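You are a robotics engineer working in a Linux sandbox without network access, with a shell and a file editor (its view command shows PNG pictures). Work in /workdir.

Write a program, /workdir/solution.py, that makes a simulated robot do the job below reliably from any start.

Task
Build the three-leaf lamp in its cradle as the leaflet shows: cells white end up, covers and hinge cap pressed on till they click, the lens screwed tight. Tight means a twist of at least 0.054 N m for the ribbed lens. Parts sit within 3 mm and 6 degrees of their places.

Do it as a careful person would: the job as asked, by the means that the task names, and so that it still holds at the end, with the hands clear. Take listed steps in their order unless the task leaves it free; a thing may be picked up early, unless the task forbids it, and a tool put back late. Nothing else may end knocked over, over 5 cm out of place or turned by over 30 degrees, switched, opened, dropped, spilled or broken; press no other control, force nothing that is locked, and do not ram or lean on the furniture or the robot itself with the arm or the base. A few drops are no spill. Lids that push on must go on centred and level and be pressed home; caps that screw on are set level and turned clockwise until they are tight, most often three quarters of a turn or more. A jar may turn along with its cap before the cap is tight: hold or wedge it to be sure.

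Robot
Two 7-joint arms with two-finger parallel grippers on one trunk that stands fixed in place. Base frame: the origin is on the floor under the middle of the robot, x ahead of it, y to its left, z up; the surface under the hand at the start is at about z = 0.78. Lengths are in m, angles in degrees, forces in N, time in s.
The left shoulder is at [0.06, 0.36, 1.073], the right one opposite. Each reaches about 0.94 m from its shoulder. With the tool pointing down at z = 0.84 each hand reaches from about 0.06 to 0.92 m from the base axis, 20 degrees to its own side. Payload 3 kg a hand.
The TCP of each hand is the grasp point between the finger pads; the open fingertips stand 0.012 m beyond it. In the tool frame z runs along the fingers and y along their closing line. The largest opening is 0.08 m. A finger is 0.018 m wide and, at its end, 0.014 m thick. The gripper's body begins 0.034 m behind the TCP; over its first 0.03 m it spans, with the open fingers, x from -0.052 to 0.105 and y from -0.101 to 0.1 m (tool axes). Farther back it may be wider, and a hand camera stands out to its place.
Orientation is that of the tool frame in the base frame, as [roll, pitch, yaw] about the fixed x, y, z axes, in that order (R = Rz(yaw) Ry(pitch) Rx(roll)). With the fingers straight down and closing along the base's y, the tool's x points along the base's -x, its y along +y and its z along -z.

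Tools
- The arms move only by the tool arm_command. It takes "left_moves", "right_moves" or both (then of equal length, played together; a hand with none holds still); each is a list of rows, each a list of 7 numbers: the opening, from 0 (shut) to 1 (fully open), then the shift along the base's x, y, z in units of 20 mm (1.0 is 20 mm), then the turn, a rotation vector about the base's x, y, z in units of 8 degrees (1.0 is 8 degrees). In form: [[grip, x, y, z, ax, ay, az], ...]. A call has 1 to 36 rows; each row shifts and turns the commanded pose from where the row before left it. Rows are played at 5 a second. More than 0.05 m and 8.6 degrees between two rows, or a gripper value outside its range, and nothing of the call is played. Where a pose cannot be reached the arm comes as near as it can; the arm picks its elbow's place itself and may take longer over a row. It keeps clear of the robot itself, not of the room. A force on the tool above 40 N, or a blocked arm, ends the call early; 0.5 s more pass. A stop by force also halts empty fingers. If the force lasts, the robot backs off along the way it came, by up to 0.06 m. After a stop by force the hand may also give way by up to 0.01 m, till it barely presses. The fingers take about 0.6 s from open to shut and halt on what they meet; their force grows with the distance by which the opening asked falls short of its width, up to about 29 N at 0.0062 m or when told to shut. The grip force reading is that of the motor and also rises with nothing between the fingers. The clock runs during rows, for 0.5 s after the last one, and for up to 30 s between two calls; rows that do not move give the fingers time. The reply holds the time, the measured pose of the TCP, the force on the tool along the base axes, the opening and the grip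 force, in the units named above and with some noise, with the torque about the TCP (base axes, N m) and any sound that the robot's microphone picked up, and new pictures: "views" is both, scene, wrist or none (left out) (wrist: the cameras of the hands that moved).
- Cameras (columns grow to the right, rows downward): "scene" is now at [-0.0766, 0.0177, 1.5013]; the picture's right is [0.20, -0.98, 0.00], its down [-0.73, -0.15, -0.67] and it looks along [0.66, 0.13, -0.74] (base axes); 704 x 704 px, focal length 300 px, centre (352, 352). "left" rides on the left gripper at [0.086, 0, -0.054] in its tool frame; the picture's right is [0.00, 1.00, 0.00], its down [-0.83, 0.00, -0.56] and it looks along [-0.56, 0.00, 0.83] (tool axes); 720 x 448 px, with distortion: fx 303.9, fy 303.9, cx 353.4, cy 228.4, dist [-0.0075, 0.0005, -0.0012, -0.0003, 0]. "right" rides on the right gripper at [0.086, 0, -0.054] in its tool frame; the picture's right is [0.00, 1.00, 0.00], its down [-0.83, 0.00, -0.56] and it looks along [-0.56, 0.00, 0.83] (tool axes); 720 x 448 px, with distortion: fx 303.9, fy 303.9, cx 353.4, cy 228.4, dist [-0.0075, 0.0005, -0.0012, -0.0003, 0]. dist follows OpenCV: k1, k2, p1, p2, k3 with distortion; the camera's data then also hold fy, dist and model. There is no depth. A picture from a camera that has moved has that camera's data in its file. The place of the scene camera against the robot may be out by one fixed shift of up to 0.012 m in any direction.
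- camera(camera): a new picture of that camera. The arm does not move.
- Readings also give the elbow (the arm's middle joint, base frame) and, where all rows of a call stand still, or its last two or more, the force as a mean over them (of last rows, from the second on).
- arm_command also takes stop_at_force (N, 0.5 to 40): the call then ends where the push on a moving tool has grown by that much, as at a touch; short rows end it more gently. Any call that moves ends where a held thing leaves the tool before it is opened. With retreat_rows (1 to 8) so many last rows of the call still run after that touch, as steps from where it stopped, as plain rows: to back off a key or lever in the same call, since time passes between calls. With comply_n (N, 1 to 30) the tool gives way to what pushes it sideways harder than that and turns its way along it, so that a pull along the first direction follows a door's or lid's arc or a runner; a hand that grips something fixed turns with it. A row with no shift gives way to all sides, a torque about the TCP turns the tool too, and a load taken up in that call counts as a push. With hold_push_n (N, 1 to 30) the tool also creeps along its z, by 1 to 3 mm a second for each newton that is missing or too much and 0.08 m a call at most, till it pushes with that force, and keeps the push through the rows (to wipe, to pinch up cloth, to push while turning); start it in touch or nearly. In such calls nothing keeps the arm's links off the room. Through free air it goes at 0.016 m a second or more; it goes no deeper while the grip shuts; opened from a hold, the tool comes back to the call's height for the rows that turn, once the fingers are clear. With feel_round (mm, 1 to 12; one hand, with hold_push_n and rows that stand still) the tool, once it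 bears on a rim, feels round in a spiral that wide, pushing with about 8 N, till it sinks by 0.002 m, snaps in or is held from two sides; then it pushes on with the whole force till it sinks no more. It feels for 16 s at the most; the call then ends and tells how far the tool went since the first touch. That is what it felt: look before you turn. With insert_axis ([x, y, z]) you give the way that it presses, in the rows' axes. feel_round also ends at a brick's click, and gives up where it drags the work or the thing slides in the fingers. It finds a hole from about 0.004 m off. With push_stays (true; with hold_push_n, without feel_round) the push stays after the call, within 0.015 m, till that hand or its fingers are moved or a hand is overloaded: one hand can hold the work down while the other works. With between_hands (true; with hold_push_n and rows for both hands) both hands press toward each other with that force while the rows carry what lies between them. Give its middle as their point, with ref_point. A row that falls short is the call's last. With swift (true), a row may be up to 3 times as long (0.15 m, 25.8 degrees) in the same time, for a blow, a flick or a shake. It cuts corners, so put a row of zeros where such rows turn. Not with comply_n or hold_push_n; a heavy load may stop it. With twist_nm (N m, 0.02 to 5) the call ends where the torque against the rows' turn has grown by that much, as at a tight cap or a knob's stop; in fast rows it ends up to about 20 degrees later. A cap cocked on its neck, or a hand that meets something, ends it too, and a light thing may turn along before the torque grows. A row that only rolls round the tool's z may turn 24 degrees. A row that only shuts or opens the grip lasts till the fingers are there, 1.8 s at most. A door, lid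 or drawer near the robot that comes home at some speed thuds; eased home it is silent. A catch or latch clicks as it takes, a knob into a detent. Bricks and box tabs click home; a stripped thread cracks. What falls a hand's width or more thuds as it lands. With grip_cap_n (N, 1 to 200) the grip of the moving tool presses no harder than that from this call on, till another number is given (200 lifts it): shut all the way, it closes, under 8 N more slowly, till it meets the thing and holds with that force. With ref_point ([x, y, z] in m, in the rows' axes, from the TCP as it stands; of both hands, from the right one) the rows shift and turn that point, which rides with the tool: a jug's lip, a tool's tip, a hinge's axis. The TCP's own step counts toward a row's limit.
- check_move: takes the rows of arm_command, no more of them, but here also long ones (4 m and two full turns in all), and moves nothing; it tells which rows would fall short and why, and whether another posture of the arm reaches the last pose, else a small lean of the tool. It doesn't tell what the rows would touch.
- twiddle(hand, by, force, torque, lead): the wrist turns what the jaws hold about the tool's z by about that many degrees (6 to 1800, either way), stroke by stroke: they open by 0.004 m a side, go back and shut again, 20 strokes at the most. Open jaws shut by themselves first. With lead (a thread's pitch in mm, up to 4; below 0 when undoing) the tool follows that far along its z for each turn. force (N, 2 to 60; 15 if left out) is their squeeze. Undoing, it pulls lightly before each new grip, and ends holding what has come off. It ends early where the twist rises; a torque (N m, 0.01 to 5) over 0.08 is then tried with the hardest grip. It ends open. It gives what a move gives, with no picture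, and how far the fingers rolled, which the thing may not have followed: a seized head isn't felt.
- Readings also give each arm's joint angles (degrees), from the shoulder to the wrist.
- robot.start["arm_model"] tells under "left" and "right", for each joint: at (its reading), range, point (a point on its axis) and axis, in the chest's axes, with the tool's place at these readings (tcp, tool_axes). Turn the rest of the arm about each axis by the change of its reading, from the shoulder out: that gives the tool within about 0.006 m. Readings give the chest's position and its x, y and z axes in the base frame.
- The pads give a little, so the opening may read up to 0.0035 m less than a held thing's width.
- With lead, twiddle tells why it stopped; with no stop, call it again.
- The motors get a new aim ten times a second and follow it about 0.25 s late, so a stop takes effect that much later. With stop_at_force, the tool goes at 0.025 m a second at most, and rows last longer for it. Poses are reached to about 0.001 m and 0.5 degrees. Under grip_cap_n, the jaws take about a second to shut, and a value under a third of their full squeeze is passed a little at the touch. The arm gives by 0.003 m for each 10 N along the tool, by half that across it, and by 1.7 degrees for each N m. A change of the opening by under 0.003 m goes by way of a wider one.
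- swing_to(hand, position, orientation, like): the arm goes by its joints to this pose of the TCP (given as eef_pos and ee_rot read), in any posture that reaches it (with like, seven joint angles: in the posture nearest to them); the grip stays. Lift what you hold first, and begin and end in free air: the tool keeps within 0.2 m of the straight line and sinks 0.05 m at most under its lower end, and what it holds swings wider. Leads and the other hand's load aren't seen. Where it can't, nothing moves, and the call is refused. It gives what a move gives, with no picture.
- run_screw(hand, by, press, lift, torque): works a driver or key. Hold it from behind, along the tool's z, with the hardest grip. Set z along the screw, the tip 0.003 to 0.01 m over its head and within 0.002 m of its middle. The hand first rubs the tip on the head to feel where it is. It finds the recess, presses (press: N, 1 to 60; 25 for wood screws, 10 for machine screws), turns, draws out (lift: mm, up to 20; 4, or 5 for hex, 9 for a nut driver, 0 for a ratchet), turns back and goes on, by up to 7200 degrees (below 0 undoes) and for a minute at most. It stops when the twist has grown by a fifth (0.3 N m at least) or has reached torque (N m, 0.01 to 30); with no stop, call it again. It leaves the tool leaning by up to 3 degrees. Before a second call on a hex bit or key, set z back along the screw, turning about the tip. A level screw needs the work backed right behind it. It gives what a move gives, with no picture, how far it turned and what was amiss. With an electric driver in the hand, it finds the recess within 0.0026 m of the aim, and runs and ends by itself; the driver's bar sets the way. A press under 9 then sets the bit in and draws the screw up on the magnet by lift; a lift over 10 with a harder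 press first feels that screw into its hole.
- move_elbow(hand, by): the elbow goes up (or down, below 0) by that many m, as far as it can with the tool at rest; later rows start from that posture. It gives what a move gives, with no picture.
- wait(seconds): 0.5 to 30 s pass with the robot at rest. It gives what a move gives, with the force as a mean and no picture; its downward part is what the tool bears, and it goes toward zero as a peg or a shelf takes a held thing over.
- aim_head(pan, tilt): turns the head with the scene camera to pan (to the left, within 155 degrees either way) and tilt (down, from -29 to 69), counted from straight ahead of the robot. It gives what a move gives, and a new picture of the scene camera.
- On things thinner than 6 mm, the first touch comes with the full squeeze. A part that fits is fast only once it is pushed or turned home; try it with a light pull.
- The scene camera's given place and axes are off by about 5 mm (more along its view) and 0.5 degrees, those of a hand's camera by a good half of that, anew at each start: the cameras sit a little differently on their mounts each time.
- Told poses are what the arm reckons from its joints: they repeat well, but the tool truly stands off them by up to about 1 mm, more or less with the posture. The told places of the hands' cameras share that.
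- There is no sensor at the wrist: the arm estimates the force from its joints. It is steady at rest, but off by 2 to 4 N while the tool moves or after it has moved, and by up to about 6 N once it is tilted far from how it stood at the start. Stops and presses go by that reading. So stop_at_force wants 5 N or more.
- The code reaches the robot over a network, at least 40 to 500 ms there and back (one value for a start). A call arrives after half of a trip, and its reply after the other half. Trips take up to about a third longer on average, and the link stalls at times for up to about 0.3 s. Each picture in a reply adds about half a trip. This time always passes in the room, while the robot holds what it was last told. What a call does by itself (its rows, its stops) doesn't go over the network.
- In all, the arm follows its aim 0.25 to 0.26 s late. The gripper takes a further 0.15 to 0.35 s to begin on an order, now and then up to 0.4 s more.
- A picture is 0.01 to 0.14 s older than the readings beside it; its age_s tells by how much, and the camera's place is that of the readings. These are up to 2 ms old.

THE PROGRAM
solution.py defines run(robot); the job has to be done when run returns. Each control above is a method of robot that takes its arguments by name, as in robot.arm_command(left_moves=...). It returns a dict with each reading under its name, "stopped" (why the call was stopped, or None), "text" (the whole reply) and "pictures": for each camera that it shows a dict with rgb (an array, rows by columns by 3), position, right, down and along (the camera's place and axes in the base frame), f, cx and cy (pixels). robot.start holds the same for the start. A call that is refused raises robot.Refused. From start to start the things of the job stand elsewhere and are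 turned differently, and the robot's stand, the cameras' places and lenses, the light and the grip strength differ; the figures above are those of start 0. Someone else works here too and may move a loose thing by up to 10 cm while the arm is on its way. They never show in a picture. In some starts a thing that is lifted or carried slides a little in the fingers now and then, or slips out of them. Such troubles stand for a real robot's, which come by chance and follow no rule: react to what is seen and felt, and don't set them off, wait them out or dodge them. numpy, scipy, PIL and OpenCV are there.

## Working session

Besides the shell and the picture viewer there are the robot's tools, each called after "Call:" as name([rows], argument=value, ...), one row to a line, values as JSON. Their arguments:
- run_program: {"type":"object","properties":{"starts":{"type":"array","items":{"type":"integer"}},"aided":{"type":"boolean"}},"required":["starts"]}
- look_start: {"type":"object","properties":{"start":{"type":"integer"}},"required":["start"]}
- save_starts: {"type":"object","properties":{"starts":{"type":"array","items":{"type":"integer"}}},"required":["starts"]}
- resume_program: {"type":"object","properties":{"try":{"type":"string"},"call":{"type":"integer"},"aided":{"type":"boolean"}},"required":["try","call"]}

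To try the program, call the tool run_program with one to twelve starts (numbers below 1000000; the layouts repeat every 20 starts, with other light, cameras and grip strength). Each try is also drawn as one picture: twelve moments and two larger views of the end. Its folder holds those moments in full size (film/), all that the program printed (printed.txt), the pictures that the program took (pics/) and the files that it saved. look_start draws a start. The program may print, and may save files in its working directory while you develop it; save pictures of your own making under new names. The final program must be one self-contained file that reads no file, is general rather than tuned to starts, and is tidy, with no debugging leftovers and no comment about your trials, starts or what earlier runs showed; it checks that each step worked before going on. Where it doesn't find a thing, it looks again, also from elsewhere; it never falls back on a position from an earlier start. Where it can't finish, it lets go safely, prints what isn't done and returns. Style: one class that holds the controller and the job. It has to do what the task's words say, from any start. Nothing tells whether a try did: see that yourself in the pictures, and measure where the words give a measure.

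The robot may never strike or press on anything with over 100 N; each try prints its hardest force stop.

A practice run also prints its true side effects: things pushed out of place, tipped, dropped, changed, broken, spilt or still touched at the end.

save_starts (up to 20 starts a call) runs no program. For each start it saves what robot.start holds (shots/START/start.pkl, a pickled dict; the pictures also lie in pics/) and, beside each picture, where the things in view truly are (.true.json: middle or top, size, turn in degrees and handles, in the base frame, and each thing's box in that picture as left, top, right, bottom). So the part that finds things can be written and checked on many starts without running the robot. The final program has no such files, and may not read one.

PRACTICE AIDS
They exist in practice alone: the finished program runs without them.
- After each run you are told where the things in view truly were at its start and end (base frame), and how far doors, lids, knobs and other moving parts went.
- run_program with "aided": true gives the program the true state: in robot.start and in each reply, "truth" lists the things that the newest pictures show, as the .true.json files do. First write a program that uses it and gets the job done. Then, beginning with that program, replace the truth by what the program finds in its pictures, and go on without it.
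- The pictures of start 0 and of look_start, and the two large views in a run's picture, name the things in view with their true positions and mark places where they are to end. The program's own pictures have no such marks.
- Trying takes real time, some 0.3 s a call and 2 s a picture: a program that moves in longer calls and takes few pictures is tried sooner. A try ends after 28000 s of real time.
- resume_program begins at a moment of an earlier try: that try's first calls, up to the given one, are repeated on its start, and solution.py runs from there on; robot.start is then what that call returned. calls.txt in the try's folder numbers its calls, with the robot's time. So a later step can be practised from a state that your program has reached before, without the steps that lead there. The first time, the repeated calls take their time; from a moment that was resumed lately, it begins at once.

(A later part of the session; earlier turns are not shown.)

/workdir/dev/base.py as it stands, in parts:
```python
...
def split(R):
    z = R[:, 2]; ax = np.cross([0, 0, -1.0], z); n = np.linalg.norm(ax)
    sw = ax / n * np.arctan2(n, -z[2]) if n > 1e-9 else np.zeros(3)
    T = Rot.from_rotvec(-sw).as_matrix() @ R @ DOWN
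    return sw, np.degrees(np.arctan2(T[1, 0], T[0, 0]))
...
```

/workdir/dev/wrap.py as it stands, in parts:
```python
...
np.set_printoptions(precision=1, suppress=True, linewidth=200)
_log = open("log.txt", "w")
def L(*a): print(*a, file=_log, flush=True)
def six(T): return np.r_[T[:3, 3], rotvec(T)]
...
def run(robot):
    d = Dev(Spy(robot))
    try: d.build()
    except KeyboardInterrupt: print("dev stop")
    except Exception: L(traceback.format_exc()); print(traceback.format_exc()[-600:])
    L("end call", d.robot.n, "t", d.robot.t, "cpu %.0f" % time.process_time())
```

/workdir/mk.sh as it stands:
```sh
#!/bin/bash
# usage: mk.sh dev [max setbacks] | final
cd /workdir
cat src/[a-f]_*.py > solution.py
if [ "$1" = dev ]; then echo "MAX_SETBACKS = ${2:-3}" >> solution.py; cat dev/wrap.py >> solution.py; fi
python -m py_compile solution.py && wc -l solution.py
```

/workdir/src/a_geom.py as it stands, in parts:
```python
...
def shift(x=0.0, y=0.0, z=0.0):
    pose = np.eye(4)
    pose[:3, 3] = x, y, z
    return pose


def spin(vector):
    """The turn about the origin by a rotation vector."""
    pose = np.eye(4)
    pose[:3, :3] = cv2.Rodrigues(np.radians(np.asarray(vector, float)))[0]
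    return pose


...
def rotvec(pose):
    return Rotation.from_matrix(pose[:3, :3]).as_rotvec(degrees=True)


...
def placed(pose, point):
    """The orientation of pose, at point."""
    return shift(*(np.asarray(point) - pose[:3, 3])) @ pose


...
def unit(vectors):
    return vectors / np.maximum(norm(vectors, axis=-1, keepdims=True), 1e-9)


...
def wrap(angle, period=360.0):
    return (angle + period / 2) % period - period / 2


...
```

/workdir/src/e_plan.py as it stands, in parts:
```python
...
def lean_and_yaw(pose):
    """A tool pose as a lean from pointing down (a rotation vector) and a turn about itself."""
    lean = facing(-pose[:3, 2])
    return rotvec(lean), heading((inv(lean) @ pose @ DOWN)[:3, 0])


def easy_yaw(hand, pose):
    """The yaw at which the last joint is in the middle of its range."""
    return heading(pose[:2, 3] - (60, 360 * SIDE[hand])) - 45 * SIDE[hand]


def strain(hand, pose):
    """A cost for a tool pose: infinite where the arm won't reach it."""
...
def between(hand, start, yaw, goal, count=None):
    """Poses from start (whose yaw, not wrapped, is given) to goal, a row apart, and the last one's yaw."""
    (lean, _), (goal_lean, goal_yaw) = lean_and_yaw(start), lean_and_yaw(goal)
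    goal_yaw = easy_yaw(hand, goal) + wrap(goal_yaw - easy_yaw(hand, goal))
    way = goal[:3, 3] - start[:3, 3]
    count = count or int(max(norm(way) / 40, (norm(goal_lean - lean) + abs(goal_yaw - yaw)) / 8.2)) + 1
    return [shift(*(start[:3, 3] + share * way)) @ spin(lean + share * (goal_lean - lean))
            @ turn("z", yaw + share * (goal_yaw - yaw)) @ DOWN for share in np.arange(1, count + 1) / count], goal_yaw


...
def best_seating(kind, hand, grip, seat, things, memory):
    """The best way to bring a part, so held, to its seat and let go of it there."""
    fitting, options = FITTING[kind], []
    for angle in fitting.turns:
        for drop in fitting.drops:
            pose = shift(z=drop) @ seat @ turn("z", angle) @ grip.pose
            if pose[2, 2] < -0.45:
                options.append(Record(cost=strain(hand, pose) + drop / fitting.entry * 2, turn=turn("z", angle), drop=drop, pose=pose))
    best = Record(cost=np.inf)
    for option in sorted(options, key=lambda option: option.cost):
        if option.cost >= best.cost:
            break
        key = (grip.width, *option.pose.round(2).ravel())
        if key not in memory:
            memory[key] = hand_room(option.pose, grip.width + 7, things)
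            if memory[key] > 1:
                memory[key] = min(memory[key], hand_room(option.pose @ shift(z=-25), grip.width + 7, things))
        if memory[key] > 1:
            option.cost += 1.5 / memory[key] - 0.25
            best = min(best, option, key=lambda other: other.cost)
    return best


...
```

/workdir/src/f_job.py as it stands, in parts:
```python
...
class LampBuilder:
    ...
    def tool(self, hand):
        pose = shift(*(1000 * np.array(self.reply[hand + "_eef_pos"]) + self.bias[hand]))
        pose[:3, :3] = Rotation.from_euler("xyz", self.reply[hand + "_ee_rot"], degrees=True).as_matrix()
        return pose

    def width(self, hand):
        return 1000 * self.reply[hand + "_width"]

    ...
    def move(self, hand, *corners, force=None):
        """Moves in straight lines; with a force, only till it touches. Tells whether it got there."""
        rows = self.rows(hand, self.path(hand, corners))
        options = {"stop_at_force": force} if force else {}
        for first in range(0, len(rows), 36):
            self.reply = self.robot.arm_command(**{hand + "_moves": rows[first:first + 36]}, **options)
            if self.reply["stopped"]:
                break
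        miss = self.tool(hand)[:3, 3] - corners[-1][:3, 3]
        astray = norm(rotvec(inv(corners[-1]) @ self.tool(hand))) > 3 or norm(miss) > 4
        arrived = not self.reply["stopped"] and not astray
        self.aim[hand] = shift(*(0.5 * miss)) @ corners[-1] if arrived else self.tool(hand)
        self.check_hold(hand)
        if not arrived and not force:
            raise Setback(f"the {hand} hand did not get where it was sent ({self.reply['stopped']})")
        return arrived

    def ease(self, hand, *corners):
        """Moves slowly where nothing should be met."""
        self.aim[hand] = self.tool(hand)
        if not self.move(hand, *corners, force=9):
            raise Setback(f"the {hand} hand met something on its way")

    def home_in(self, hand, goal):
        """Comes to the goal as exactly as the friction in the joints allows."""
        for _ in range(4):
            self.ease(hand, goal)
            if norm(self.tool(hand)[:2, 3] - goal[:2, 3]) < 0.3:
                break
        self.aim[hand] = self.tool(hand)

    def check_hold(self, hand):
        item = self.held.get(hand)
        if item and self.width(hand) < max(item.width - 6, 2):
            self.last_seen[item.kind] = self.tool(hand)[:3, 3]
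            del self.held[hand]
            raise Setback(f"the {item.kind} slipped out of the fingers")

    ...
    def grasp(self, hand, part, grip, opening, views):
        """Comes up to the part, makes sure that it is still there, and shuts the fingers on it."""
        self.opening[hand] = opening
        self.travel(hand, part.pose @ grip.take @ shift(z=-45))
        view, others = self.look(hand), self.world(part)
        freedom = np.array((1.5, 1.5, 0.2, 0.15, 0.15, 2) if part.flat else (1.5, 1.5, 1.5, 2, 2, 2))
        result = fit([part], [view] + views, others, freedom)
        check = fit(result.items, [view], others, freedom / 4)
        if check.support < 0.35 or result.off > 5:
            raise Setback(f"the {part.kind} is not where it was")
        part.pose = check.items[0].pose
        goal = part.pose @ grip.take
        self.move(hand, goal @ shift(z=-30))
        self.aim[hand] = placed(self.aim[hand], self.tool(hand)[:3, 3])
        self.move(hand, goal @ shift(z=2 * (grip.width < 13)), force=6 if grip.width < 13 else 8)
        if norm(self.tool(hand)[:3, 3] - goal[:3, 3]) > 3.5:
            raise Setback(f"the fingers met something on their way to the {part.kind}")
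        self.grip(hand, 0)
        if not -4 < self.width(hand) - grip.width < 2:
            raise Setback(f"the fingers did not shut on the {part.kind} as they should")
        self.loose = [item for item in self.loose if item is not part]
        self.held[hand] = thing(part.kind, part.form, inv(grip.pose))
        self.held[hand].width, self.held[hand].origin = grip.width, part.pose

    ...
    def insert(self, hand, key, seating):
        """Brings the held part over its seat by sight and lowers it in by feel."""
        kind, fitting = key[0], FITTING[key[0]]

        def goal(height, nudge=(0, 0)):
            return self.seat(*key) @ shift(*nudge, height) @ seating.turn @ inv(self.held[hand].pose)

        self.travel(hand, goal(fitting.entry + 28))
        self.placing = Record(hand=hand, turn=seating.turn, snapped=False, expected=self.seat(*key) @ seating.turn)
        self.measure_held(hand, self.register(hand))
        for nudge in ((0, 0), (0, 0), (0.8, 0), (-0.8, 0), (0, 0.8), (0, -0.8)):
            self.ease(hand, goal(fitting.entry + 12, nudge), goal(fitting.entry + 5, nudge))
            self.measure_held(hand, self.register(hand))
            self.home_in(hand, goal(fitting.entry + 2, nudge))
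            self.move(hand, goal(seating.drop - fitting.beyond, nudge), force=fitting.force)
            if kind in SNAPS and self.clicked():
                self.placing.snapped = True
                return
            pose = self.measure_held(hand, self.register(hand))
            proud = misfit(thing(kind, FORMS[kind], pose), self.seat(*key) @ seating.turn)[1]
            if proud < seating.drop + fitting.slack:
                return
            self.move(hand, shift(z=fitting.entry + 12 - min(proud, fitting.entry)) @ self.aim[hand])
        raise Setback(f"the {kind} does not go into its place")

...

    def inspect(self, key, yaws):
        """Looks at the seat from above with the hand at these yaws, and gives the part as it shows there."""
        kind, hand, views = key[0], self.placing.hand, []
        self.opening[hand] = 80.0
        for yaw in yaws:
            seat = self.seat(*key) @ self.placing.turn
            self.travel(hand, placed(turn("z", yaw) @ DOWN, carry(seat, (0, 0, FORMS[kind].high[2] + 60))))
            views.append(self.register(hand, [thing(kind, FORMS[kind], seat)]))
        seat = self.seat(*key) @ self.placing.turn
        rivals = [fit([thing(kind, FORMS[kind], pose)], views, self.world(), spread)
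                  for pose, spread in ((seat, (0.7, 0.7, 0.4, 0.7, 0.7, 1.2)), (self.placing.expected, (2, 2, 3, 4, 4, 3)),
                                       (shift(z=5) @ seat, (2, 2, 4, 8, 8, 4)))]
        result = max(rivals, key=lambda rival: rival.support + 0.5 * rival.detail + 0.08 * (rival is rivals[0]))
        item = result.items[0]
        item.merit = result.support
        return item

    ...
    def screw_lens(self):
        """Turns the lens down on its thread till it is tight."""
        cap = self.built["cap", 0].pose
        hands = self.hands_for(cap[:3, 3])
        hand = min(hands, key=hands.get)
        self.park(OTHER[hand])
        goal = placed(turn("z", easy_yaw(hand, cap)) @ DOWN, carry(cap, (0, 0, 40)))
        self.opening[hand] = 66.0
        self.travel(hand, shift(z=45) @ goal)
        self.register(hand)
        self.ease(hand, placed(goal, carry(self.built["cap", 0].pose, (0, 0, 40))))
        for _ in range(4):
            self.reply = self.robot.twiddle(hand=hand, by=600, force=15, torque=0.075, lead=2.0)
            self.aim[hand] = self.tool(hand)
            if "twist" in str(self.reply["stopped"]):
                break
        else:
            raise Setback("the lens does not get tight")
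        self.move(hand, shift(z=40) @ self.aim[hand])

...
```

```bash
cd /workdir; sed -n '/leaf., 0/,$p' runs/017_start13/log.txt | grep -v "plan\|located" | sed 's/ bias.*//; s/change \[[^]]*\] to seat//; s/arm_command//; s/stopped in row//' | cut -c1-250
```

```text
== install ('leaf', 0) call 126 t 197.7 cpu 42 v 40
   #135  left [411.5 281.6 802.7] F [0.9, -1.2, 2.7] w 0.0536 stop: None heard: None
  grasped v43 (411.0 281.7 787.6 | yaw 88.8 tilt 0.1) e-t [0.2 0.  0. ] y-91.0 t0 width 39.5
   held v44  (0.9 -0.2 35.7 | yaw -0.2 tilt 0.9) e-t [ 0.7 -0.2  0.8] y0.0 t1
   held v45  (0.2 0.1 11.9 | yaw -0.2 tilt 0.4) e-t [ 0.4 -0.5 -0. ] y0.0 t1
   home 4 [ 0.4 -0.1 -0.3] [0.1 0.5 0.1] [585.9  -0.3 879.6]
   #146  left [585.8   0.5 870.9] F [-1.5, -1.5, 3.4] w 0.0395 stop:  2 (left hand): F heard: None
   held v46  (-0.9 -0.4 0.4 | yaw 0.8 tilt 0.4) e-t [0.7 0.3 0.5] y1.0 t0
  inspect v47 0.73 (-0.3 -0.4 0.3 | yaw 0.7 tilt 0.3) misfit 1.1 0.6 e-t [-0.5  0.3  0.4] y1.0 t0
== install ('leaf', 1) call 151 t 233.0 cpu 46 v 47
   #160  left [507.7 315.6 802.4] F [-0.8, 0.7, 2.7] w 0.0539 stop: None heard: None
  grasped v50 (507.7 315.3 787.7 | yaw -156.8 tilt 0.1) e-t [-0.1  0.8  0.2] y23.0 t0 width 39.5
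   held v51  (0.6 -1.0 34.6 | yaw -0.4 tilt 0.3) e-t [-0.3 -0.3 -0.3] y119.0 t1
   held v52  (-0.5 1.1 11.9 | yaw 0.0 tilt 0.4) e-t [-0.  -0.3 -0.1] y120.0 t0
   home 4 [-0.2 -0.1  0. ] [-0.   0.1  0.8] [458.   73.5 880.1]
   #171  left [458.1  73.1 871. ] F [-0.9, -0.6, 3.6] w 0.0395 stop:  2 (left hand): F heard: None
   held v53  (0.5 -0.1 -0.0 | yaw 0.1 tilt 0.4) e-t [ 0.4 -0.7  0. ] y120.0 t0
  inspect v54 0.66 (-1.1 -0.3 -0.0 | yaw -0.1 tilt 0.4) misfit 1.1 0.3 e-t [ 0.3 -0.5  0. ] y120.0 t0
== install ('leaf', 2) call 176 t 269.7 cpu 50 v 54
   #185  left [603.1 322.7 801.8] F [-0.1, 0.0, 1.5] w 0.0539 stop: None heard: None
  grasped v57 (602.9 322.2 787.7 | yaw -90.0 tilt 0.1) e-t [-0.1  0.9  0.2] y90.0 t0 width 39.5
   held v58  (-0.5 0.1 35.8 | yaw -0.1 tilt 0.5) e-t [-0.6 -1.1 -0.1] y-121.0 t0
   held v59  (0.1 -0.1 12.6 | yaw -0.5 tilt 0.4) e-t [-0.1 -0.7  0.7] y-121.0 t0
   home 4 [-0.2  0.3  0. ] [0.5 0.1 0.8] [458.1 -74.5 879.1]
   #196  left [458.4 -74.8 871. ] F [-2.4, -0.3, 4.1] w 0.0395 stop:  2 (left hand): F heard: None
   held v60  (-0.7 -0.6 0.9 | yaw -0.0 tilt 0.6) e-t [0.1 0.  1. ] y-121.0 t1
  inspect v61 0.74 (-0.5 -0.3 0.3 | yaw -0.1 tilt 0.2) misfit 0.7 0.4 e-t [0.  0.2 0.3] y-121.0 t0
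== install ('strip', 0) call 201 t 306.3 cpu 53 v 61
   #211  right [ 448.2 -204.9  810.8] F [-0.4, -0.3, 0.0] w 0.0255 stop:  2 (right hand): F heard: None
  grasped v64 (446.8 -204.8 797.1 | yaw 90.0 tilt 0.0) e-t [-0.2  0.2 -0.3] y-90.0 t0 width 10.9
   held v65  (-0.7 0.1 38.2 | yaw 0.1 tilt 0.8) e-t [-0.4 -0.8  0.3] y180.0 t0
   held v66  (-0.3 -0.3 15.6 | yaw -0.2 tilt 0.4) e-t [-0.9 -0.3  0.8] y179.0 t0
   home 4 [-0.1 -0.4 -0.2] [-0.5  0.6  0.2] [587.2   0.1 884.3]
   #222  right [587.1  -0.1 881.8] F [-1.1, -0.7, -0.2] w 0.0109 stop:  2 (right hand): F heard: None
   held v67  (-0.2 -0.1 9.5 | yaw -0.1 tilt 1.5) e-t [-0.8 -0.3  0.7] y180.0 t0
  inspect v68 0.92 (0.2 0.6 0.6 | yaw 0.2 tilt 0.3) misfit 0.8 0.8 e-t [-0.3 -0.2  0.8] y180.0 t0
== install ('strip', 1) call 227 t 345.0 cpu 55 v 68
   #236  right [ 525.2 -204.7  810.7] F [-0.6, -0.3, 0.7] w 0.0217 stop:  2 (right hand): F heard: None
  grasped v71 (525.2 -205.4 797.4 | yaw 90.1 tilt 0.0) e-t [ 0.2 -0.4 -0. ] y-90.0 t0 width 7.0
   held v72  (0.5 0.8 38.4 | yaw -1.1 tilt 0.6) e-t [-0.8 -0.1  0.5] y-60.0 t0
   held v73  (-0.4 -0.5 14.9 | yaw 0.7 tilt 0.6) e-t [-0.3 -0.3 -0.1] y-59.0 t0
   home 1 [ 0.2 -0.3 -0.2] [-0.1  0.1  0.7] [458.5  74.3 884.7]
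   #244  right [458.9  74.4 873.2] F [-1.3, 0.4, 1.3] w 0.007 stop:  2 (right hand): F heard: None
   held v74  (-0.1 -0.3 0.5 | yaw -0.3 tilt 0.3) e-t [-0.5  0.3  0.4] y-60.0 t0
  inspect v75 0.73 (-0.0 -0.8 0.5 | yaw -0.3 tilt 0.3) misfit 1.0 0.6 e-t [-0.4  0.4  0.5] y-60.0 t0
== install ('strip', 2) call 249 t 372.7 cpu 58 v 75
   #258  right [ 601.8 -205.   810.7] F [0.2, -0.9, 1.3] w 0.0217 stop:  2 (right hand): F heard: None
  grasped v78 (603.0 -204.7 797.1 | yaw 90.1 tilt 0.1) e-t [-0.   0.3 -0.3] y-90.0 t0 width 7.0
   held v79  (-1.0 0.8 39.1 | yaw 0.3 tilt 0.9) e-t [ 0.3 -0.1  1.4] y60.0 t0
   held v80  (-0.1 -0.3 14.8 | yaw -0.2 tilt 0.3) e-t [ 0.2 -0.3  1. ] y59.0 t1
   home 2 [-0.4  0.2  0.3] [0.1 0.1 0.2] [458.6 -74.8 884.4]
   #267  right [458.9 -74.7 873.3] F [-1.5, 0.1, 0.1] w 0.007 stop:  2 (right hand): F heard: None
   held v81  (0.1 0.7 0.4 | yaw 0.3 tilt 0.8) e-t [-0.1 -0.7  0.6] y60.0 t0
  inspect v82 0.90 (-0.3 0.1 0.5 | yaw -0.0 tilt 0.1) misfit 0.3 0.5 e-t [-0.5  0.   0.7] y60.0 t0
== install ('cover', 0) call 272 t 403.6 cpu 60 v 82
   #281  right [ 432.5 -305.1  805.1] F [0.1, 0.4, -0.3] w 0.0539 stop: None heard: None
  grasped v85 (432.1 -304.8 787.8 | yaw 2.1 tilt 0.2) e-t [ 0.1 -0.8  0.3] y2.0 t0 width 39.2
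   held v86  (-0.5 0.3 32.7 | yaw -0.2 tilt 1.0) e-t [1.  0.  0.7] y0.0 t1
   held v87  (0.1 0.2 9.5 | yaw -0.5 tilt 0.0) e-t [ 1.  -0.2  0.4] y0.0 t0
   home 4 [ 0.2  0.  -0.1] [ 0.  -0.9 -0.2] [587.9  -0.4 887.4]
   #292  right [588.6   0.3 882.1] F [0.8, -0.5, -0.9] w 0.0392 stop:  2 (right hand): F heard: snap
  inspect v88 0.93 (0.7 0.5 -0.2 | yaw 0.3 tilt 0.3) misfit 1.1 0.0 e-t [ 0.5 -1.  -0.2] y1.0 t0
== install ('cover', 1) call 296 t 436.6 cpu 62 v 88
   #305  right [ 550.1 -368.2  805.4] F [0.3, -0.2, 0.9] w 0.0539 stop: None heard: None
  grasped v91 (550.3 -368.3 788.2 | yaw 178.9 tilt 0.3) e-t [ 0.4 -0.3  0.7] y-1.0 t0 width 39.2
   held v92  (0.1 0.8 32.5 | yaw -0.3 tilt 0.3) e-t [-0.9 -0.2  0.7] y120.0 t0
   held v93  (-0.1 -0.1 9.9 | yaw 0.2 tilt 0.2) e-t [-0.9 -0.2  1. ] y121.0 t1
   home 1 [-0.3 -0.1  0.2] [ 0.   0.2 -0.2] [458.4  73.6 887.6]
   #313  right [458.2  74.7 882. ] F [-1.0, -0.2, 1.8] w 0.0392 stop:  2 (right hand): F heard: snap
  inspect v94 0.95 (-0.3 0.3 0.1 | yaw 0.0 tilt 0.1) misfit 0.5 0.3 e-t [-0.4  0.1  0.3] y121.0 t0
== install ('cover', 2) call 317 t 465.9 cpu 64 v 94
   #326  right [ 682.7 -361.8  802.5] F [-1.4, -0.1, 0.4] w 0.0539 stop: None heard: None
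  grasped v97 (682.4 -362.5 785.3 | yaw -19.9 tilt 6.6) e-t [ 0.2 -0.5  0.8] y160.0 t6 width 39.2
   held v98  (1.2 -0.0 31.9 | yaw -0.5 tilt 1.2) e-t [0.4 1.  1. ] y-121.0 t1
   held v99  (-0.1 -0.3 9.1 | yaw -0.2 tilt 0.3) e-t [0.1 0.8 1.2] y-120.0 t0
   home 3 [ 0.1 -0.2 -0.2] [-0.1 -0.1 -0. ] [457.6 -76.3 889.3]
   #336  right [457.8 -76.1 883.7] F [-0.8, -0.6, 1.2] w 0.0392 stop:  1 (right hand): F heard: snap
  inspect v100 0.95 (-0.1 -0.4 0.3 | yaw -0.1 tilt 0.0) misfit 0.5 0.4 e-t [ 0.2 -0.3  0.4] y-120.0 t0
== install ('cap', 0) call 340 t 497.1 cpu 66 v 100
   #350  left [592.9  96.1 808.9] F [0.6, -0.5, 4.3] w 0.0679 stop: None heard: None
  grasped v103 (593.0 95.5 788.4 | yaw -0.1 tilt 0.1) e-t [-0.  -0.5  0.5] y-90.0 t0 width 52.8
   held v104  (-0.8 -0.3 42.1 | yaw 0.4 tilt 0.5) e-t [-0.5 -0.1  0.2] y-105.0 t1
   held v105  (0.2 0.1 18.9 | yaw 0.1 tilt 0.4) e-t [0.3 0.2 1. ] y-106.0 t0
   home 4 [-0.1 -0.1  0.1] [-0.5 -0.2 -0. ] [501.8  -1.1 904.8]
   #361  left [502.2  -0.8 888.8] F [-0.4, -0.8, 3.4] w 0.0528 stop:  2 (left hand): F heard: snap
  inspect v106 0.65 (-0.5 0.5 -0.3 | yaw 0.1 tilt 0.4) misfit 0.9 0.1 e-t [ 0.4 -0.1  0.9] y-106.0 t0
== install ('lens', 0) call 365 t 536.4 cpu 69 v 106
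   #375  right [592.6 -91.8 803.4] F [1.3, -0.6, -0.2] w 0.0651 stop: None heard: None
  grasped v109 (593.0 -91.6 787.8 | yaw 2.1 tilt 0.0) e-t [-0.   0.4 -0.2] y-90.0 t0 width 50.0
   held v110  (0.5 -1.7 32.5 | yaw 0.3 tilt 2.7) e-t [-0.2 -0.5 -0. ] y-93.0 t1
   held v111  (0.2 -0.5 8.6 | yaw -1.6 tilt 0.6) e-t [-0.1  0.5 -0.9] y-93.0 t3
   home 4 [-0.1  0.  -0.2] [-0.  -0.6  0.2] [501.6  -0.  914.3]
   #386  right [502.6  -0.5 907.9] F [-0.4, -0.2, 0.4] w 0.05 stop:  2 (right hand): F heard: None
   held v112  (0.9 -1.1 -0.2 | yaw 0.1 tilt 2.0) e-t [-0.5  0.3 -0.8] y-91.0 t1
  inspect v113 0.69 (-0.6 0.1 0.0 | yaw -0.1 tilt 0.2) misfit 0.6 0.1 e-t [-0.1 -0.9 -0.5] y-91.0 t0
== screw_lens () call 391 t 574.7 cpu 72 v 113
   #395 twiddle right [500.    1.  905.7] F [-0.4, -1.2, 0.0] w 0.0644 stop: None heard: None
      ['time_s: 621.0', 'fingers rolled: 600.0', 'strokes: 5'] [0.11, -0.03, -0.03]
   #396 twiddle right [500.3   1.1 905.1] F [-1.1, -1.1, -0.8] w 0.0644 stop: the twist at the wrist rose to the torque asked for heard: None
      ['time_s: 636.6', 'fingers rolled: 84.0', 'strokes: 3', 'stopped: the twist at the wrist rose to the torque asked for'] [0.22, 0.03, 0.06]
  SETBACK the right hand did not get where it was sent (None) call 398 v 114
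   #404 twiddle right [500.3  -0.1 908.7] F [-1.1, -0.5, -0.2] w 0.064 stop: the twist at the wrist rose to the torque asked for heard: None
      ['time_s: 669.9', 'fingers rolled: 2.0', 'strokes: 2', 'stopped: the twist at the wrist rose to the torque asked for'] [0.04, -0.03, -0.05]
== park ('left',) call 405 t 671.7 cpu 72 v 115
== park ('right',) call 405 t 671.7 cpu 72 v 115
end call 406 t 676.7 cpu 72
```

View /workdir/runs/017_start13/film.png

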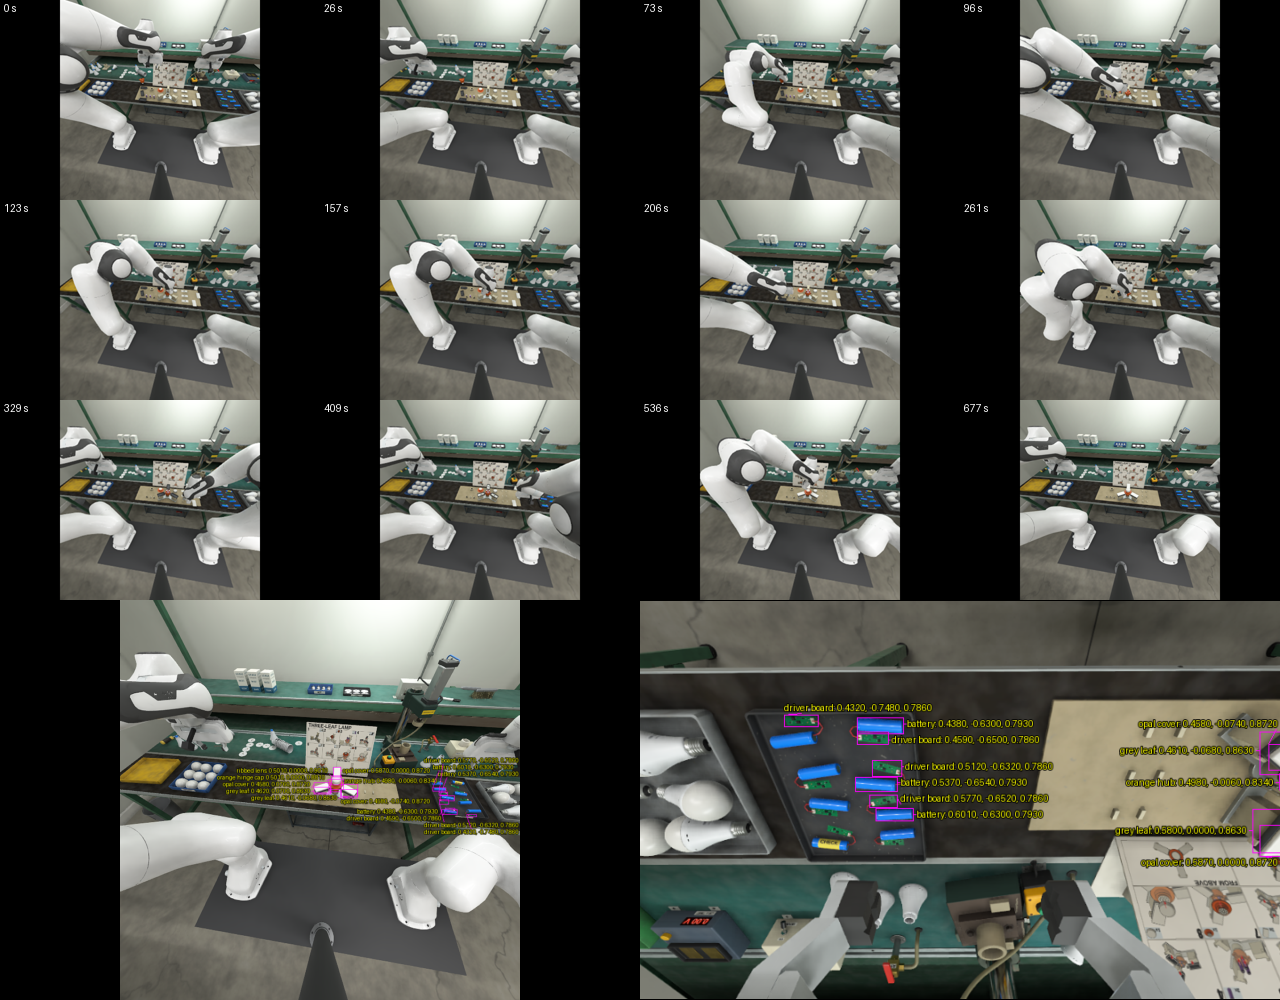

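```bash
cd /workdir; cat > solution.py <<'EOF'
def run(robot):
    def show(r, name):
        print(name, r["right_eef_pos"], r["right_ee_rot"], r["right_joint angles"][6], r["right_ft_torque"], [l for l in r["text"].split("\n") if not l.startswith(("left", "right", "chest", "head", "time"))])
    show(robot.start, "start")
    show(robot.arm_command(right_moves=[[0.8, 0, 0, 0, 0, 0, 0]] * 5), "still")
    for t in (0.075, 0.1, 0.13, 0.17, 0.22, 0.3, 0.45, 0.7):
        r = robot.twiddle(hand="right", by=120, force=15, torque=t, lead=2.0)
        show(r, t)
        if "crack" in r["text"]: break
EOF
```

```text
(no output)
```

Call:
resume_program(try="017_start13", call=396)

```text
start 13: the program ran to its end; ended at 756 s after 9 calls; force stops 0; side effects: none; picture: runs/018_start13/film.png
truly, at the start (base frame, m): orange hub middle [0.693, 0.359, 0.817], turned 119.0 degrees; purple cell middle [0.453, 0.245, 0.813], turned -90.0 degrees; grey leaf middle [0.411, 0.288, 0.794], turned -91.0 degrees; light strip middle [0.447, -0.205, 0.8], turned -90.0 degrees; purple cell middle [0.453, 0.2, 0.813], turned -90.0 degrees; grey leaf middle [0.502, 0.312, 0.794], turned 23.0 degrees; light strip middle [0.525, -0.205, 0.8], turned -90.0 degrees; purple cell middle [0.453, 0.155, 0.813], turned -90.0 degrees; grey leaf middle [0.603, 0.315, 0.794], turned 90.0 degrees; light strip middle [0.603, -0.205, 0.8], turned -90.0 degrees; opal cover middle [0.432, -0.304, 0.794], turned 2.0 degrees; opal cover middle [0.55, -0.368, 0.794], turned -1.0 degrees; opal cover middle [0.683, -0.362, 0.791], turned 160.0 degrees; orange hinge cap middle [0.593, 0.096, 0.801], turned -90.0 degrees; ribbed lens middle [0.593, -0.092, 0.801], turned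 -90.0 degrees; green press button middle [0.796, -0.341, 0.857], slid to -0.0 (shut 0.0, open 0.005)
truly, at the end (base frame, m): orange hub middle [0.498, -0.008, 0.834], turned 142.0 degrees; purple cell middle [0.488, 0.0, 0.857], turned -159.0 degrees; grey leaf middle [0.582, -0.011, 0.863], turned -6.0 degrees; light strip middle [0.588, -0.012, 0.862], turned 174.0 degrees; purple cell middle [0.508, -0.015, 0.857], turned -93.0 degrees; grey leaf middle [0.471, 0.071, 0.863], turned 115.0 degrees; light strip middle [0.469, 0.077, 0.862], turned -66.0 degrees; purple cell middle [0.511, 0.009, 0.857], turned -85.0 degrees; grey leaf middle [0.455, -0.066, 0.863], turned -125.0 degrees; light strip middle [0.453, -0.071, 0.862], turned 55.0 degrees; opal cover middle [0.588, -0.012, 0.872], turned -6.0 degrees; opal cover middle [0.468, 0.077, 0.872], turned 115.0 degrees; opal cover middle [0.452, -0.071, 0.872], turned -125.0 degrees; orange hinge cap middle [0.502, -0.002, 0.881], turned -138.0 degrees; ribbed lens middle [0.502, -0.002, 0.901], turned -123.0 degrees; lamp cradle middle [0.524, -0.005, 0.825], turned -96.0 degrees
truly, parts that move: green press button slides from 0 (shut) to 5 (open) mm: -0 at the start, -0 to -0 on the way, -0 at the end; battery lead turns from 0 (shut) to 110 (open) degrees: -0 at the start, -0 to -0 on the way, -0 at the end
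start [0.5001, 0.0011, 0.9052] [179.7, 0.0, 83.6] 96.8 [0.22, 0.03, 0.06] ['fingers rolled: 84.0', 'strokes: 3', 'stopped: the twist at the wrist rose to the torque asked for']
still [0.5001, 0.0011, 0.9052] [179.7, 0.0, 83.6] 96.8 [0.25, 0.01, 0.05] []
0.075 [0.5004, 0.0008, 0.9051] [-179.9, 0.2, -162.0] -9.8 [-0.06, 0.13, 0.15] ['fingers rolled: 2.0', 'strokes: 2', 'stopped: the twist at the wrist rose to the torque asked for']
0.1 [0.5008, 0.0009, 0.9049] [-179.9, 0.2, -166.2] -6.0 [-0.2, -0.02, 0.02] ['fingers rolled: 2.0', 'strokes: 2', 'stopped: the twist at the wrist rose to the torque asked for']
0.13 [0.5005, 0.0011, 0.9047] [-179.9, 0.1, -171.2] -1.5 [-0.13, 0.3, 0.0] ['fingers rolled: 2.0', 'strokes: 2', 'stopped: the twist at the wrist rose to the torque asked for']
0.17 [0.5007, 0.0013, 0.9045] [-179.8, 0.2, -179.7] 6.3 [0.09, 0.01, -0.02] ['fingers rolled: 2.0', 'strokes: 2', 'stopped: the twist at the wrist rose to the torque asked for']
0.22 [0.5013, 0.002, 0.9045] [-179.5, 0.2, 172.9] 13.3 [-0.07, -0.07, -0.11] ['fingers rolled: 3.0', 'strokes: 2', 'stopped: the twist at the wrist rose to the torque asked for']
0.3 [0.5009, 0.0024, 0.9045] [-179.4, 0.2, 158.4] 26.8 [-0.06, 0.12, -0.11] ['fingers rolled: 2.0', 'strokes: 2', 'stopped: the twist at the wrist rose to the torque asked for']
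0.45 [0.501, 0.0019, 0.9044] [-179.3, 0.0, 166.1] 19.8 [-0.06, 0.2, -0.01] ['fingers rolled: 38.0', 'strokes: 2', 'stopped: the twist at the wrist rose to the torque asked for']
0.7 [0.5026, 0.0013, 0.9048] [-179.3, 0.9, 106.9] 75.9 [-0.15, 0.09, -0.01] ['fingers rolled: 120.0', 'strokes: 2']
```

```bash
cd /workdir; cat > solution.py <<'EOF'
import numpy as np
np.set_printoptions(precision=1, suppress=True, linewidth=220)
def run(robot):
    S = {"r": robot.start}
    def pos(): return np.array(S["r"]["left_eef_pos"]) * 1000
    def go(d, n=1, still=1, **kw):
        S["r"] = robot.arm_command(left_moves=[[1, *(np.array(d, float) / 20 / n).tolist(), 0, 0, 0]] * n + [[1, 0, 0, 0, 0, 0, 0]] * still, **kw)
    rng = np.random.default_rng(0)
    base = pos()
    for name in ("plain", "guard", "still4", "wiggle", "half"):
        print(name)
        for trial in range(5):
            goal = base + rng.uniform(-30, 30, 3) + (0, 0, 20)
            go(goal + (0, 0, 20) - pos(), 3)
            out = []
            for k in range(6):
                d = goal - pos()
                if name == "plain": go(d)
                elif name == "guard": go(d, stop_at_force=9)
                elif name == "still4": go(d, still=4)
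                elif name == "half": go(d * (0.5 if k else 1))
                else:
                    S["r"] = robot.arm_command(left_moves=[[1, *((d + (0, 0, 4)) / 20).tolist(), 0, 0, 0], [1, 0, 0, 0, 0, 0, 0], [1, 0, 0, -0.2, 0, 0, 0], [1, 0, 0, 0, 0, 0, 0]])
                out.append(pos() - goal)
            go((0, 0, -8), stop_at_force=9); out.append(pos() - goal + (0, 0, 8))
            print("  ", *out)
EOF
grep -n "register\|camera" runs/017_start13/calls.txt | sed -n 15,20p
```

```text
33:33 68.2 s camera
39:39 78.8 s camera
41:41 81.2 s camera
47:47 87.7 s camera
51:51 92.0 s camera
53:53 94.8 s camera
```

Call:
resume_program(try="017_start13", call=25)

```text
start 13: the program ran to its end; ended at 292 s after 200 calls; force stops 0; side effects: none; picture: runs/019_start13/film.png
truly, at the start (base frame, m): orange hub middle [0.693, 0.359, 0.817], turned 119.0 degrees; purple cell middle [0.453, 0.245, 0.813], turned -90.0 degrees; grey leaf middle [0.411, 0.288, 0.794], turned -91.0 degrees; light strip middle [0.447, -0.205, 0.8], turned -90.0 degrees; purple cell middle [0.453, 0.2, 0.813], turned -90.0 degrees; grey leaf middle [0.502, 0.312, 0.794], turned 23.0 degrees; light strip middle [0.525, -0.205, 0.8], turned -90.0 degrees; purple cell middle [0.453, 0.155, 0.813], turned -90.0 degrees; grey leaf middle [0.603, 0.315, 0.794], turned 90.0 degrees; light strip middle [0.603, -0.205, 0.8], turned -90.0 degrees; opal cover middle [0.432, -0.304, 0.794], turned 2.0 degrees; opal cover middle [0.55, -0.368, 0.794], turned -1.0 degrees; opal cover middle [0.683, -0.362, 0.791], turned 160.0 degrees; orange hinge cap middle [0.593, 0.096, 0.801], turned -90.0 degrees; ribbed lens middle [0.593, -0.092, 0.801], turned -90.0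 degrees; green press button middle [0.796, -0.341, 0.857], slid to -0.0 (shut 0.0, open 0.005)
truly, at the end (base frame, m): orange hub middle [0.693, 0.359, 0.817], turned 119.0 degrees; purple cell middle [0.453, 0.245, 0.813], turned -90.0 degrees; grey leaf middle [0.411, 0.288, 0.794], turned -91.0 degrees; light strip middle [0.447, -0.205, 0.8], turned -90.0 degrees; purple cell middle [0.453, 0.2, 0.813], turned -90.0 degrees; grey leaf middle [0.502, 0.312, 0.794], turned 23.0 degrees; light strip middle [0.525, -0.205, 0.8], turned -90.0 degrees; purple cell middle [0.453, 0.155, 0.813], turned -90.0 degrees; grey leaf middle [0.603, 0.315, 0.794], turned 90.0 degrees; light strip middle [0.603, -0.205, 0.8], turned -90.0 degrees; opal cover middle [0.432, -0.304, 0.794], turned 2.0 degrees; opal cover middle [0.55, -0.368, 0.794], turned -1.0 degrees; opal cover middle [0.683, -0.362, 0.791], turned 160.0 degrees; orange hinge cap middle [0.593, 0.096, 0.801], turned -90.0 degrees; ribbed lens middle [0.593, -0.092, 0.801], turned -90.0 degrees; lamp cradle middle [0.522, 0.0, 0.825], turned -90.0 degrees
truly, parts that move: green press button slides from 0 (shut) to 5 (open) mm: -0 at the start, -0 to -0 on the way, -0 at the end; battery lead turns from 0 (shut) to 110 (open) degrees: -0 at the start, -0 to -0 on the way, -0 at the end
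. ] [ 0.5 -0.1  0. ] [ 0.5 -0.1  0. ] [-0.8  0.7 -0.1] [ 0.5 -0.2 -0.1] [ 0.4 -0.1  0.1]
guard
   [-0.5 -0.4  0. ] [0.5 0.8 0.3] [-0.7 -0.3  0.2] [ 0.5 -0.2 -0.8] [-0.6 -0.4  0.1] [0.3 0.6 0.2] [0.3 0.5 0.5]
   [ 0.  -0.1 -0.5] [-0.1 -0.1  0.8] [-0.2 -0.1 -0.4] [-0.2 -0.1 -0.3] [-0.2 -0.1 -0.3] [ 0.9 -0.1  0.8] [0.8 1.2 0.8]
   [0.1 0.9 0.3] [ 0.  -0.2  0.2] [ 0.  -0.  -0.9] [ 0.2 -0.   0.1] [ 0.1 -0.  -0. ] [ 0.1 -0.  -0. ] [ 0.1 -0.3  0.5]
   [ 0.5  0.4 -0.2] [ 0.3 -0.7 -0.1] [ 0.4  0.4 -0.2] [-0.8  0.2  0.9] [ 0.5 -0.5 -0.4] [-0.6  0.4 -0.1] [-0.8  0.4  0.2]
   [-0.3  0.4 -0.6] [-0.1 -0.8  0.9] [ 0.1  0.6 -0.3] [ 0.  -0.4 -0.4] [-0.2 -0.7  0.7] [-0.1  0.7 -0.2] [0.  0.4 0.5]
still4
   [-0.4  0.1  0.3] [ 0.6 -0.2 -0.6] [-0.6 -0.4  0.4] [ 0.6 -0.  -0.8] [-0.3  0.7  0.4] [-0.1 -0.5  0.2] [ 0.1 -0.6 -0.3]
   [ 0.2 -0.   0.6] [ 0.2 -0.1 -0.5] [ 0.2 -0.1 -0.5] [ 0.1 -0.2  0.8] [-0.2 -0.2 -0.1] [ 0.1  0.8 -0.3] [-0.3  0.9  0.1]
   [-0.2 -0.2  0.2] [-0.2 -0.2  0.2] [ 0.2  0.2 -0.1] [ 0.2  0.2 -0.1] [ 0.2  0.2 -0.1] [ 0.2  0.2 -0.1] [-0.2  0.2 -0.1]
   [-1.  -0.1  0.5] [ 0.5 -0.1 -0.4] [ 0.6 -0.1 -0.4] [-0.4 -0.3  0.6] [-0.5 -0.2 -0.4] [ 0.4  0.8 -0.5] [0.2 0.7 0.1]
   [ 0.1  0.3 -0.1] [ 0.1  0.2 -0.1] [ 0.1  0.2 -0.1] [-0.3 -0.1  0.2] [-0.3 -0.1  0.2] [-0.3 -0.1  0.2] [-0.2 -0.5  0.5]
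wiggle
   [-0.8  0.7  0.2] [ 0.4 -0.1 -0.1] [-0.4 -0.3 -0.2] [ 0.1  0.1 -0.1] [ 0.1 -0.   0.1] [0.1 0.2 0.3] [ 0.2  0.1 -0.3]
   [-0.1 -0.7  0.1] [-0.   0.6 -0.6] [ 0.1 -0.9  0.3] [-0.2  0.7  0.7] [ 0.1 -0.3 -0.4] [ 0.1  0.6 -0.3] [0.4 0.7 0.6]
   [-0.4  0.2  0.2] [0.2 0.1 0.1] [ 0.3  0.  -0.2] [-0.6 -0.2  0.1] [ 0.7  0.  -0. ] [-0.1 -0.1 -0. ] [-0.1 -0.1  0.3]
   [1.  0.2 0.2] [-0.1  0.1  0.5] [-0.4 -0.2 -0.2] [-0.5 -0.2 -0. ] [ 0.9 -0.1 -0.3] [-0.3 -0.2 -0.1] [-0.3 -0.4  0.1]
   [ 0.1  0.4 -0.1] [ 0.1 -0.6 -0.3] [-0.2  0.6  0.1] [-0.2 -0.5  0.4] [ 1.1 -0.  -0.4] [-0.6  0.1  0.5] [-0.5  0.1  0.4]
half
   [-0.3 -0.8 -0.4] [ 0.8  0.3 -0.3] [ 0.3 -0.4 -0.4] [ 0.3 -0.3  0.6] [ 0.3 -0.3  0.5] [-0.4  0.3  0.1] [-0.6  0.2 -0.3]
   [ 0.1 -0.   0.2] [ 0.1 -0.   0.3] [ 0.1 -0.2 -0.8] [0.1 0.1 0.4] [0.1 0.1 0.3] [ 0.2 -0.1 -0.9] [ 0.2 -0.2 -0.6]
   [-0.8 -0.2  0.1] [0.3 0.3 0.2] [0.3 0.3 0.2] [0.3 0.3 0.2] [ 0.3  0.3 -0.9] [-0.6 -0.   0.2] [-0.7 -0.   0.2]
   [0.1 0.3 0.4] [0.2 0.3 0.4] [ 0.1  0.4 -0.5] [ 0.1  0.4 -0.5] [ 0.4 -0.6  0.9] [-0.  -0.3 -0.1] [-0.  -0.4  0.5]
   [-0.  -0.5  0.4] [-0.  -0.4  0.4] [-0.  -0.4  0.4] [-0.2  0.7 -0.5] [-0.1 -0.3 -0.4] [-0.1 -0.2 -0.4] [ 0.4  0.1 -0.1]
```

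```bash
cd /workdir; python - <<'EOF'
p='src/f_job.py'; s=open(p).read()
a=s.index("        miss = self.tool(hand)[:3, 3] - corners[-1][:3, 3]"); b=s.index("        self.check_hold(hand)")
s=s[:a]+'''        goal, tool = corners[-1], self.tool(hand)
        if self.reply["stopped"]:
            way = unit(goal[:3, 3] - self.aim[hand][:3, 3])
            goal = shift(*(way * (way @ (tool[:3, 3] - goal[:3, 3])))) @ goal
        miss = inv(goal) @ tool
        astray = norm(rotvec(miss)) > 2.5 or norm(miss[:3, 3]) > 3
        arrived = not self.reply["stopped"] and not astray
        self.aim[hand] = tool if astray else goal @ shift(*(0.25 * miss[:3, 3])) @ spin(0.25 * rotvec(miss))
'''+s[b:]
a=s.index("    def home_in("); b=s.index("    def check_hold(")
s=s[:a]+s[b:]
s=s.replace('''        """Moves slowly where nothing should be met."""
        self.aim[hand] = self.tool(hand)
''','''        """Moves slowly where nothing should be met."""
''')
s=s.replace('''        self.move(hand, goal @ shift(z=-30))
        self.aim[hand] = placed(self.aim[hand], self.tool(hand)[:3, 3])
''','''        self.move(hand, goal @ shift(z=-30))
''')
s=s.replace("self.home_in(hand, goal(fitting.entry + 2, nudge))","self.ease(hand, goal(fitting.entry + 3, nudge))")
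s=s.replace("torque=0.075","torque=0.11")
s=s.replace("strain(hand, pose) + drop / fitting.entry * 2","strain(hand, pose) + drop / fitting.entry * 3")
open(p,'w').write(s)
p='src/e_plan.py'; s=open(p).read()
s=s.replace('''    goal_yaw = easy_yaw(hand, goal) + wrap(goal_yaw - easy_yaw(hand, goal))
''','''    middle = yaw if abs(wrap(goal_yaw - yaw)) < 10 else easy_yaw(hand, goal)
    goal_yaw = middle + wrap(goal_yaw - middle)
''')
open(p,'w').write(s)
p='dev/wrap.py'; s=open(p).read()
a=s.index("    def home_in("); b=s.index("    def inspect(")
s=s[:a]+'''    def move(s, hand, *corners, **kw):
        try: return super().move(hand, *corners, **kw)
        except Setback:
            L("   miss", s.tool(hand)[:3, 3] - corners[-1][:3, 3], six(inv(corners[-1]) @ s.tool(hand))[3:], "goal", corners[-1][:3, 3], "lean/yaw", *lean_and_yaw(corners[-1]), s.reply[hand + "_joint angles"], s.reply[hand + "_ft_force"], "w", s.width(hand)); raise
'''+s[b:]
s=s.replace('''    L("end call"''','''    L("final", [(t["name"].split()[-1], t["centre"], t.get("yaw"), t.get("tilt")) for t in d.robot.truth][:0], "real %.0f" % (time.time() - T0))
    L("end call"''').replace("_log = open","T0 = time.time()\n_log = open")
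open(p,'w').write(s)
EOF
./mk.sh dev 6
```

```text
1502 solution.py
```

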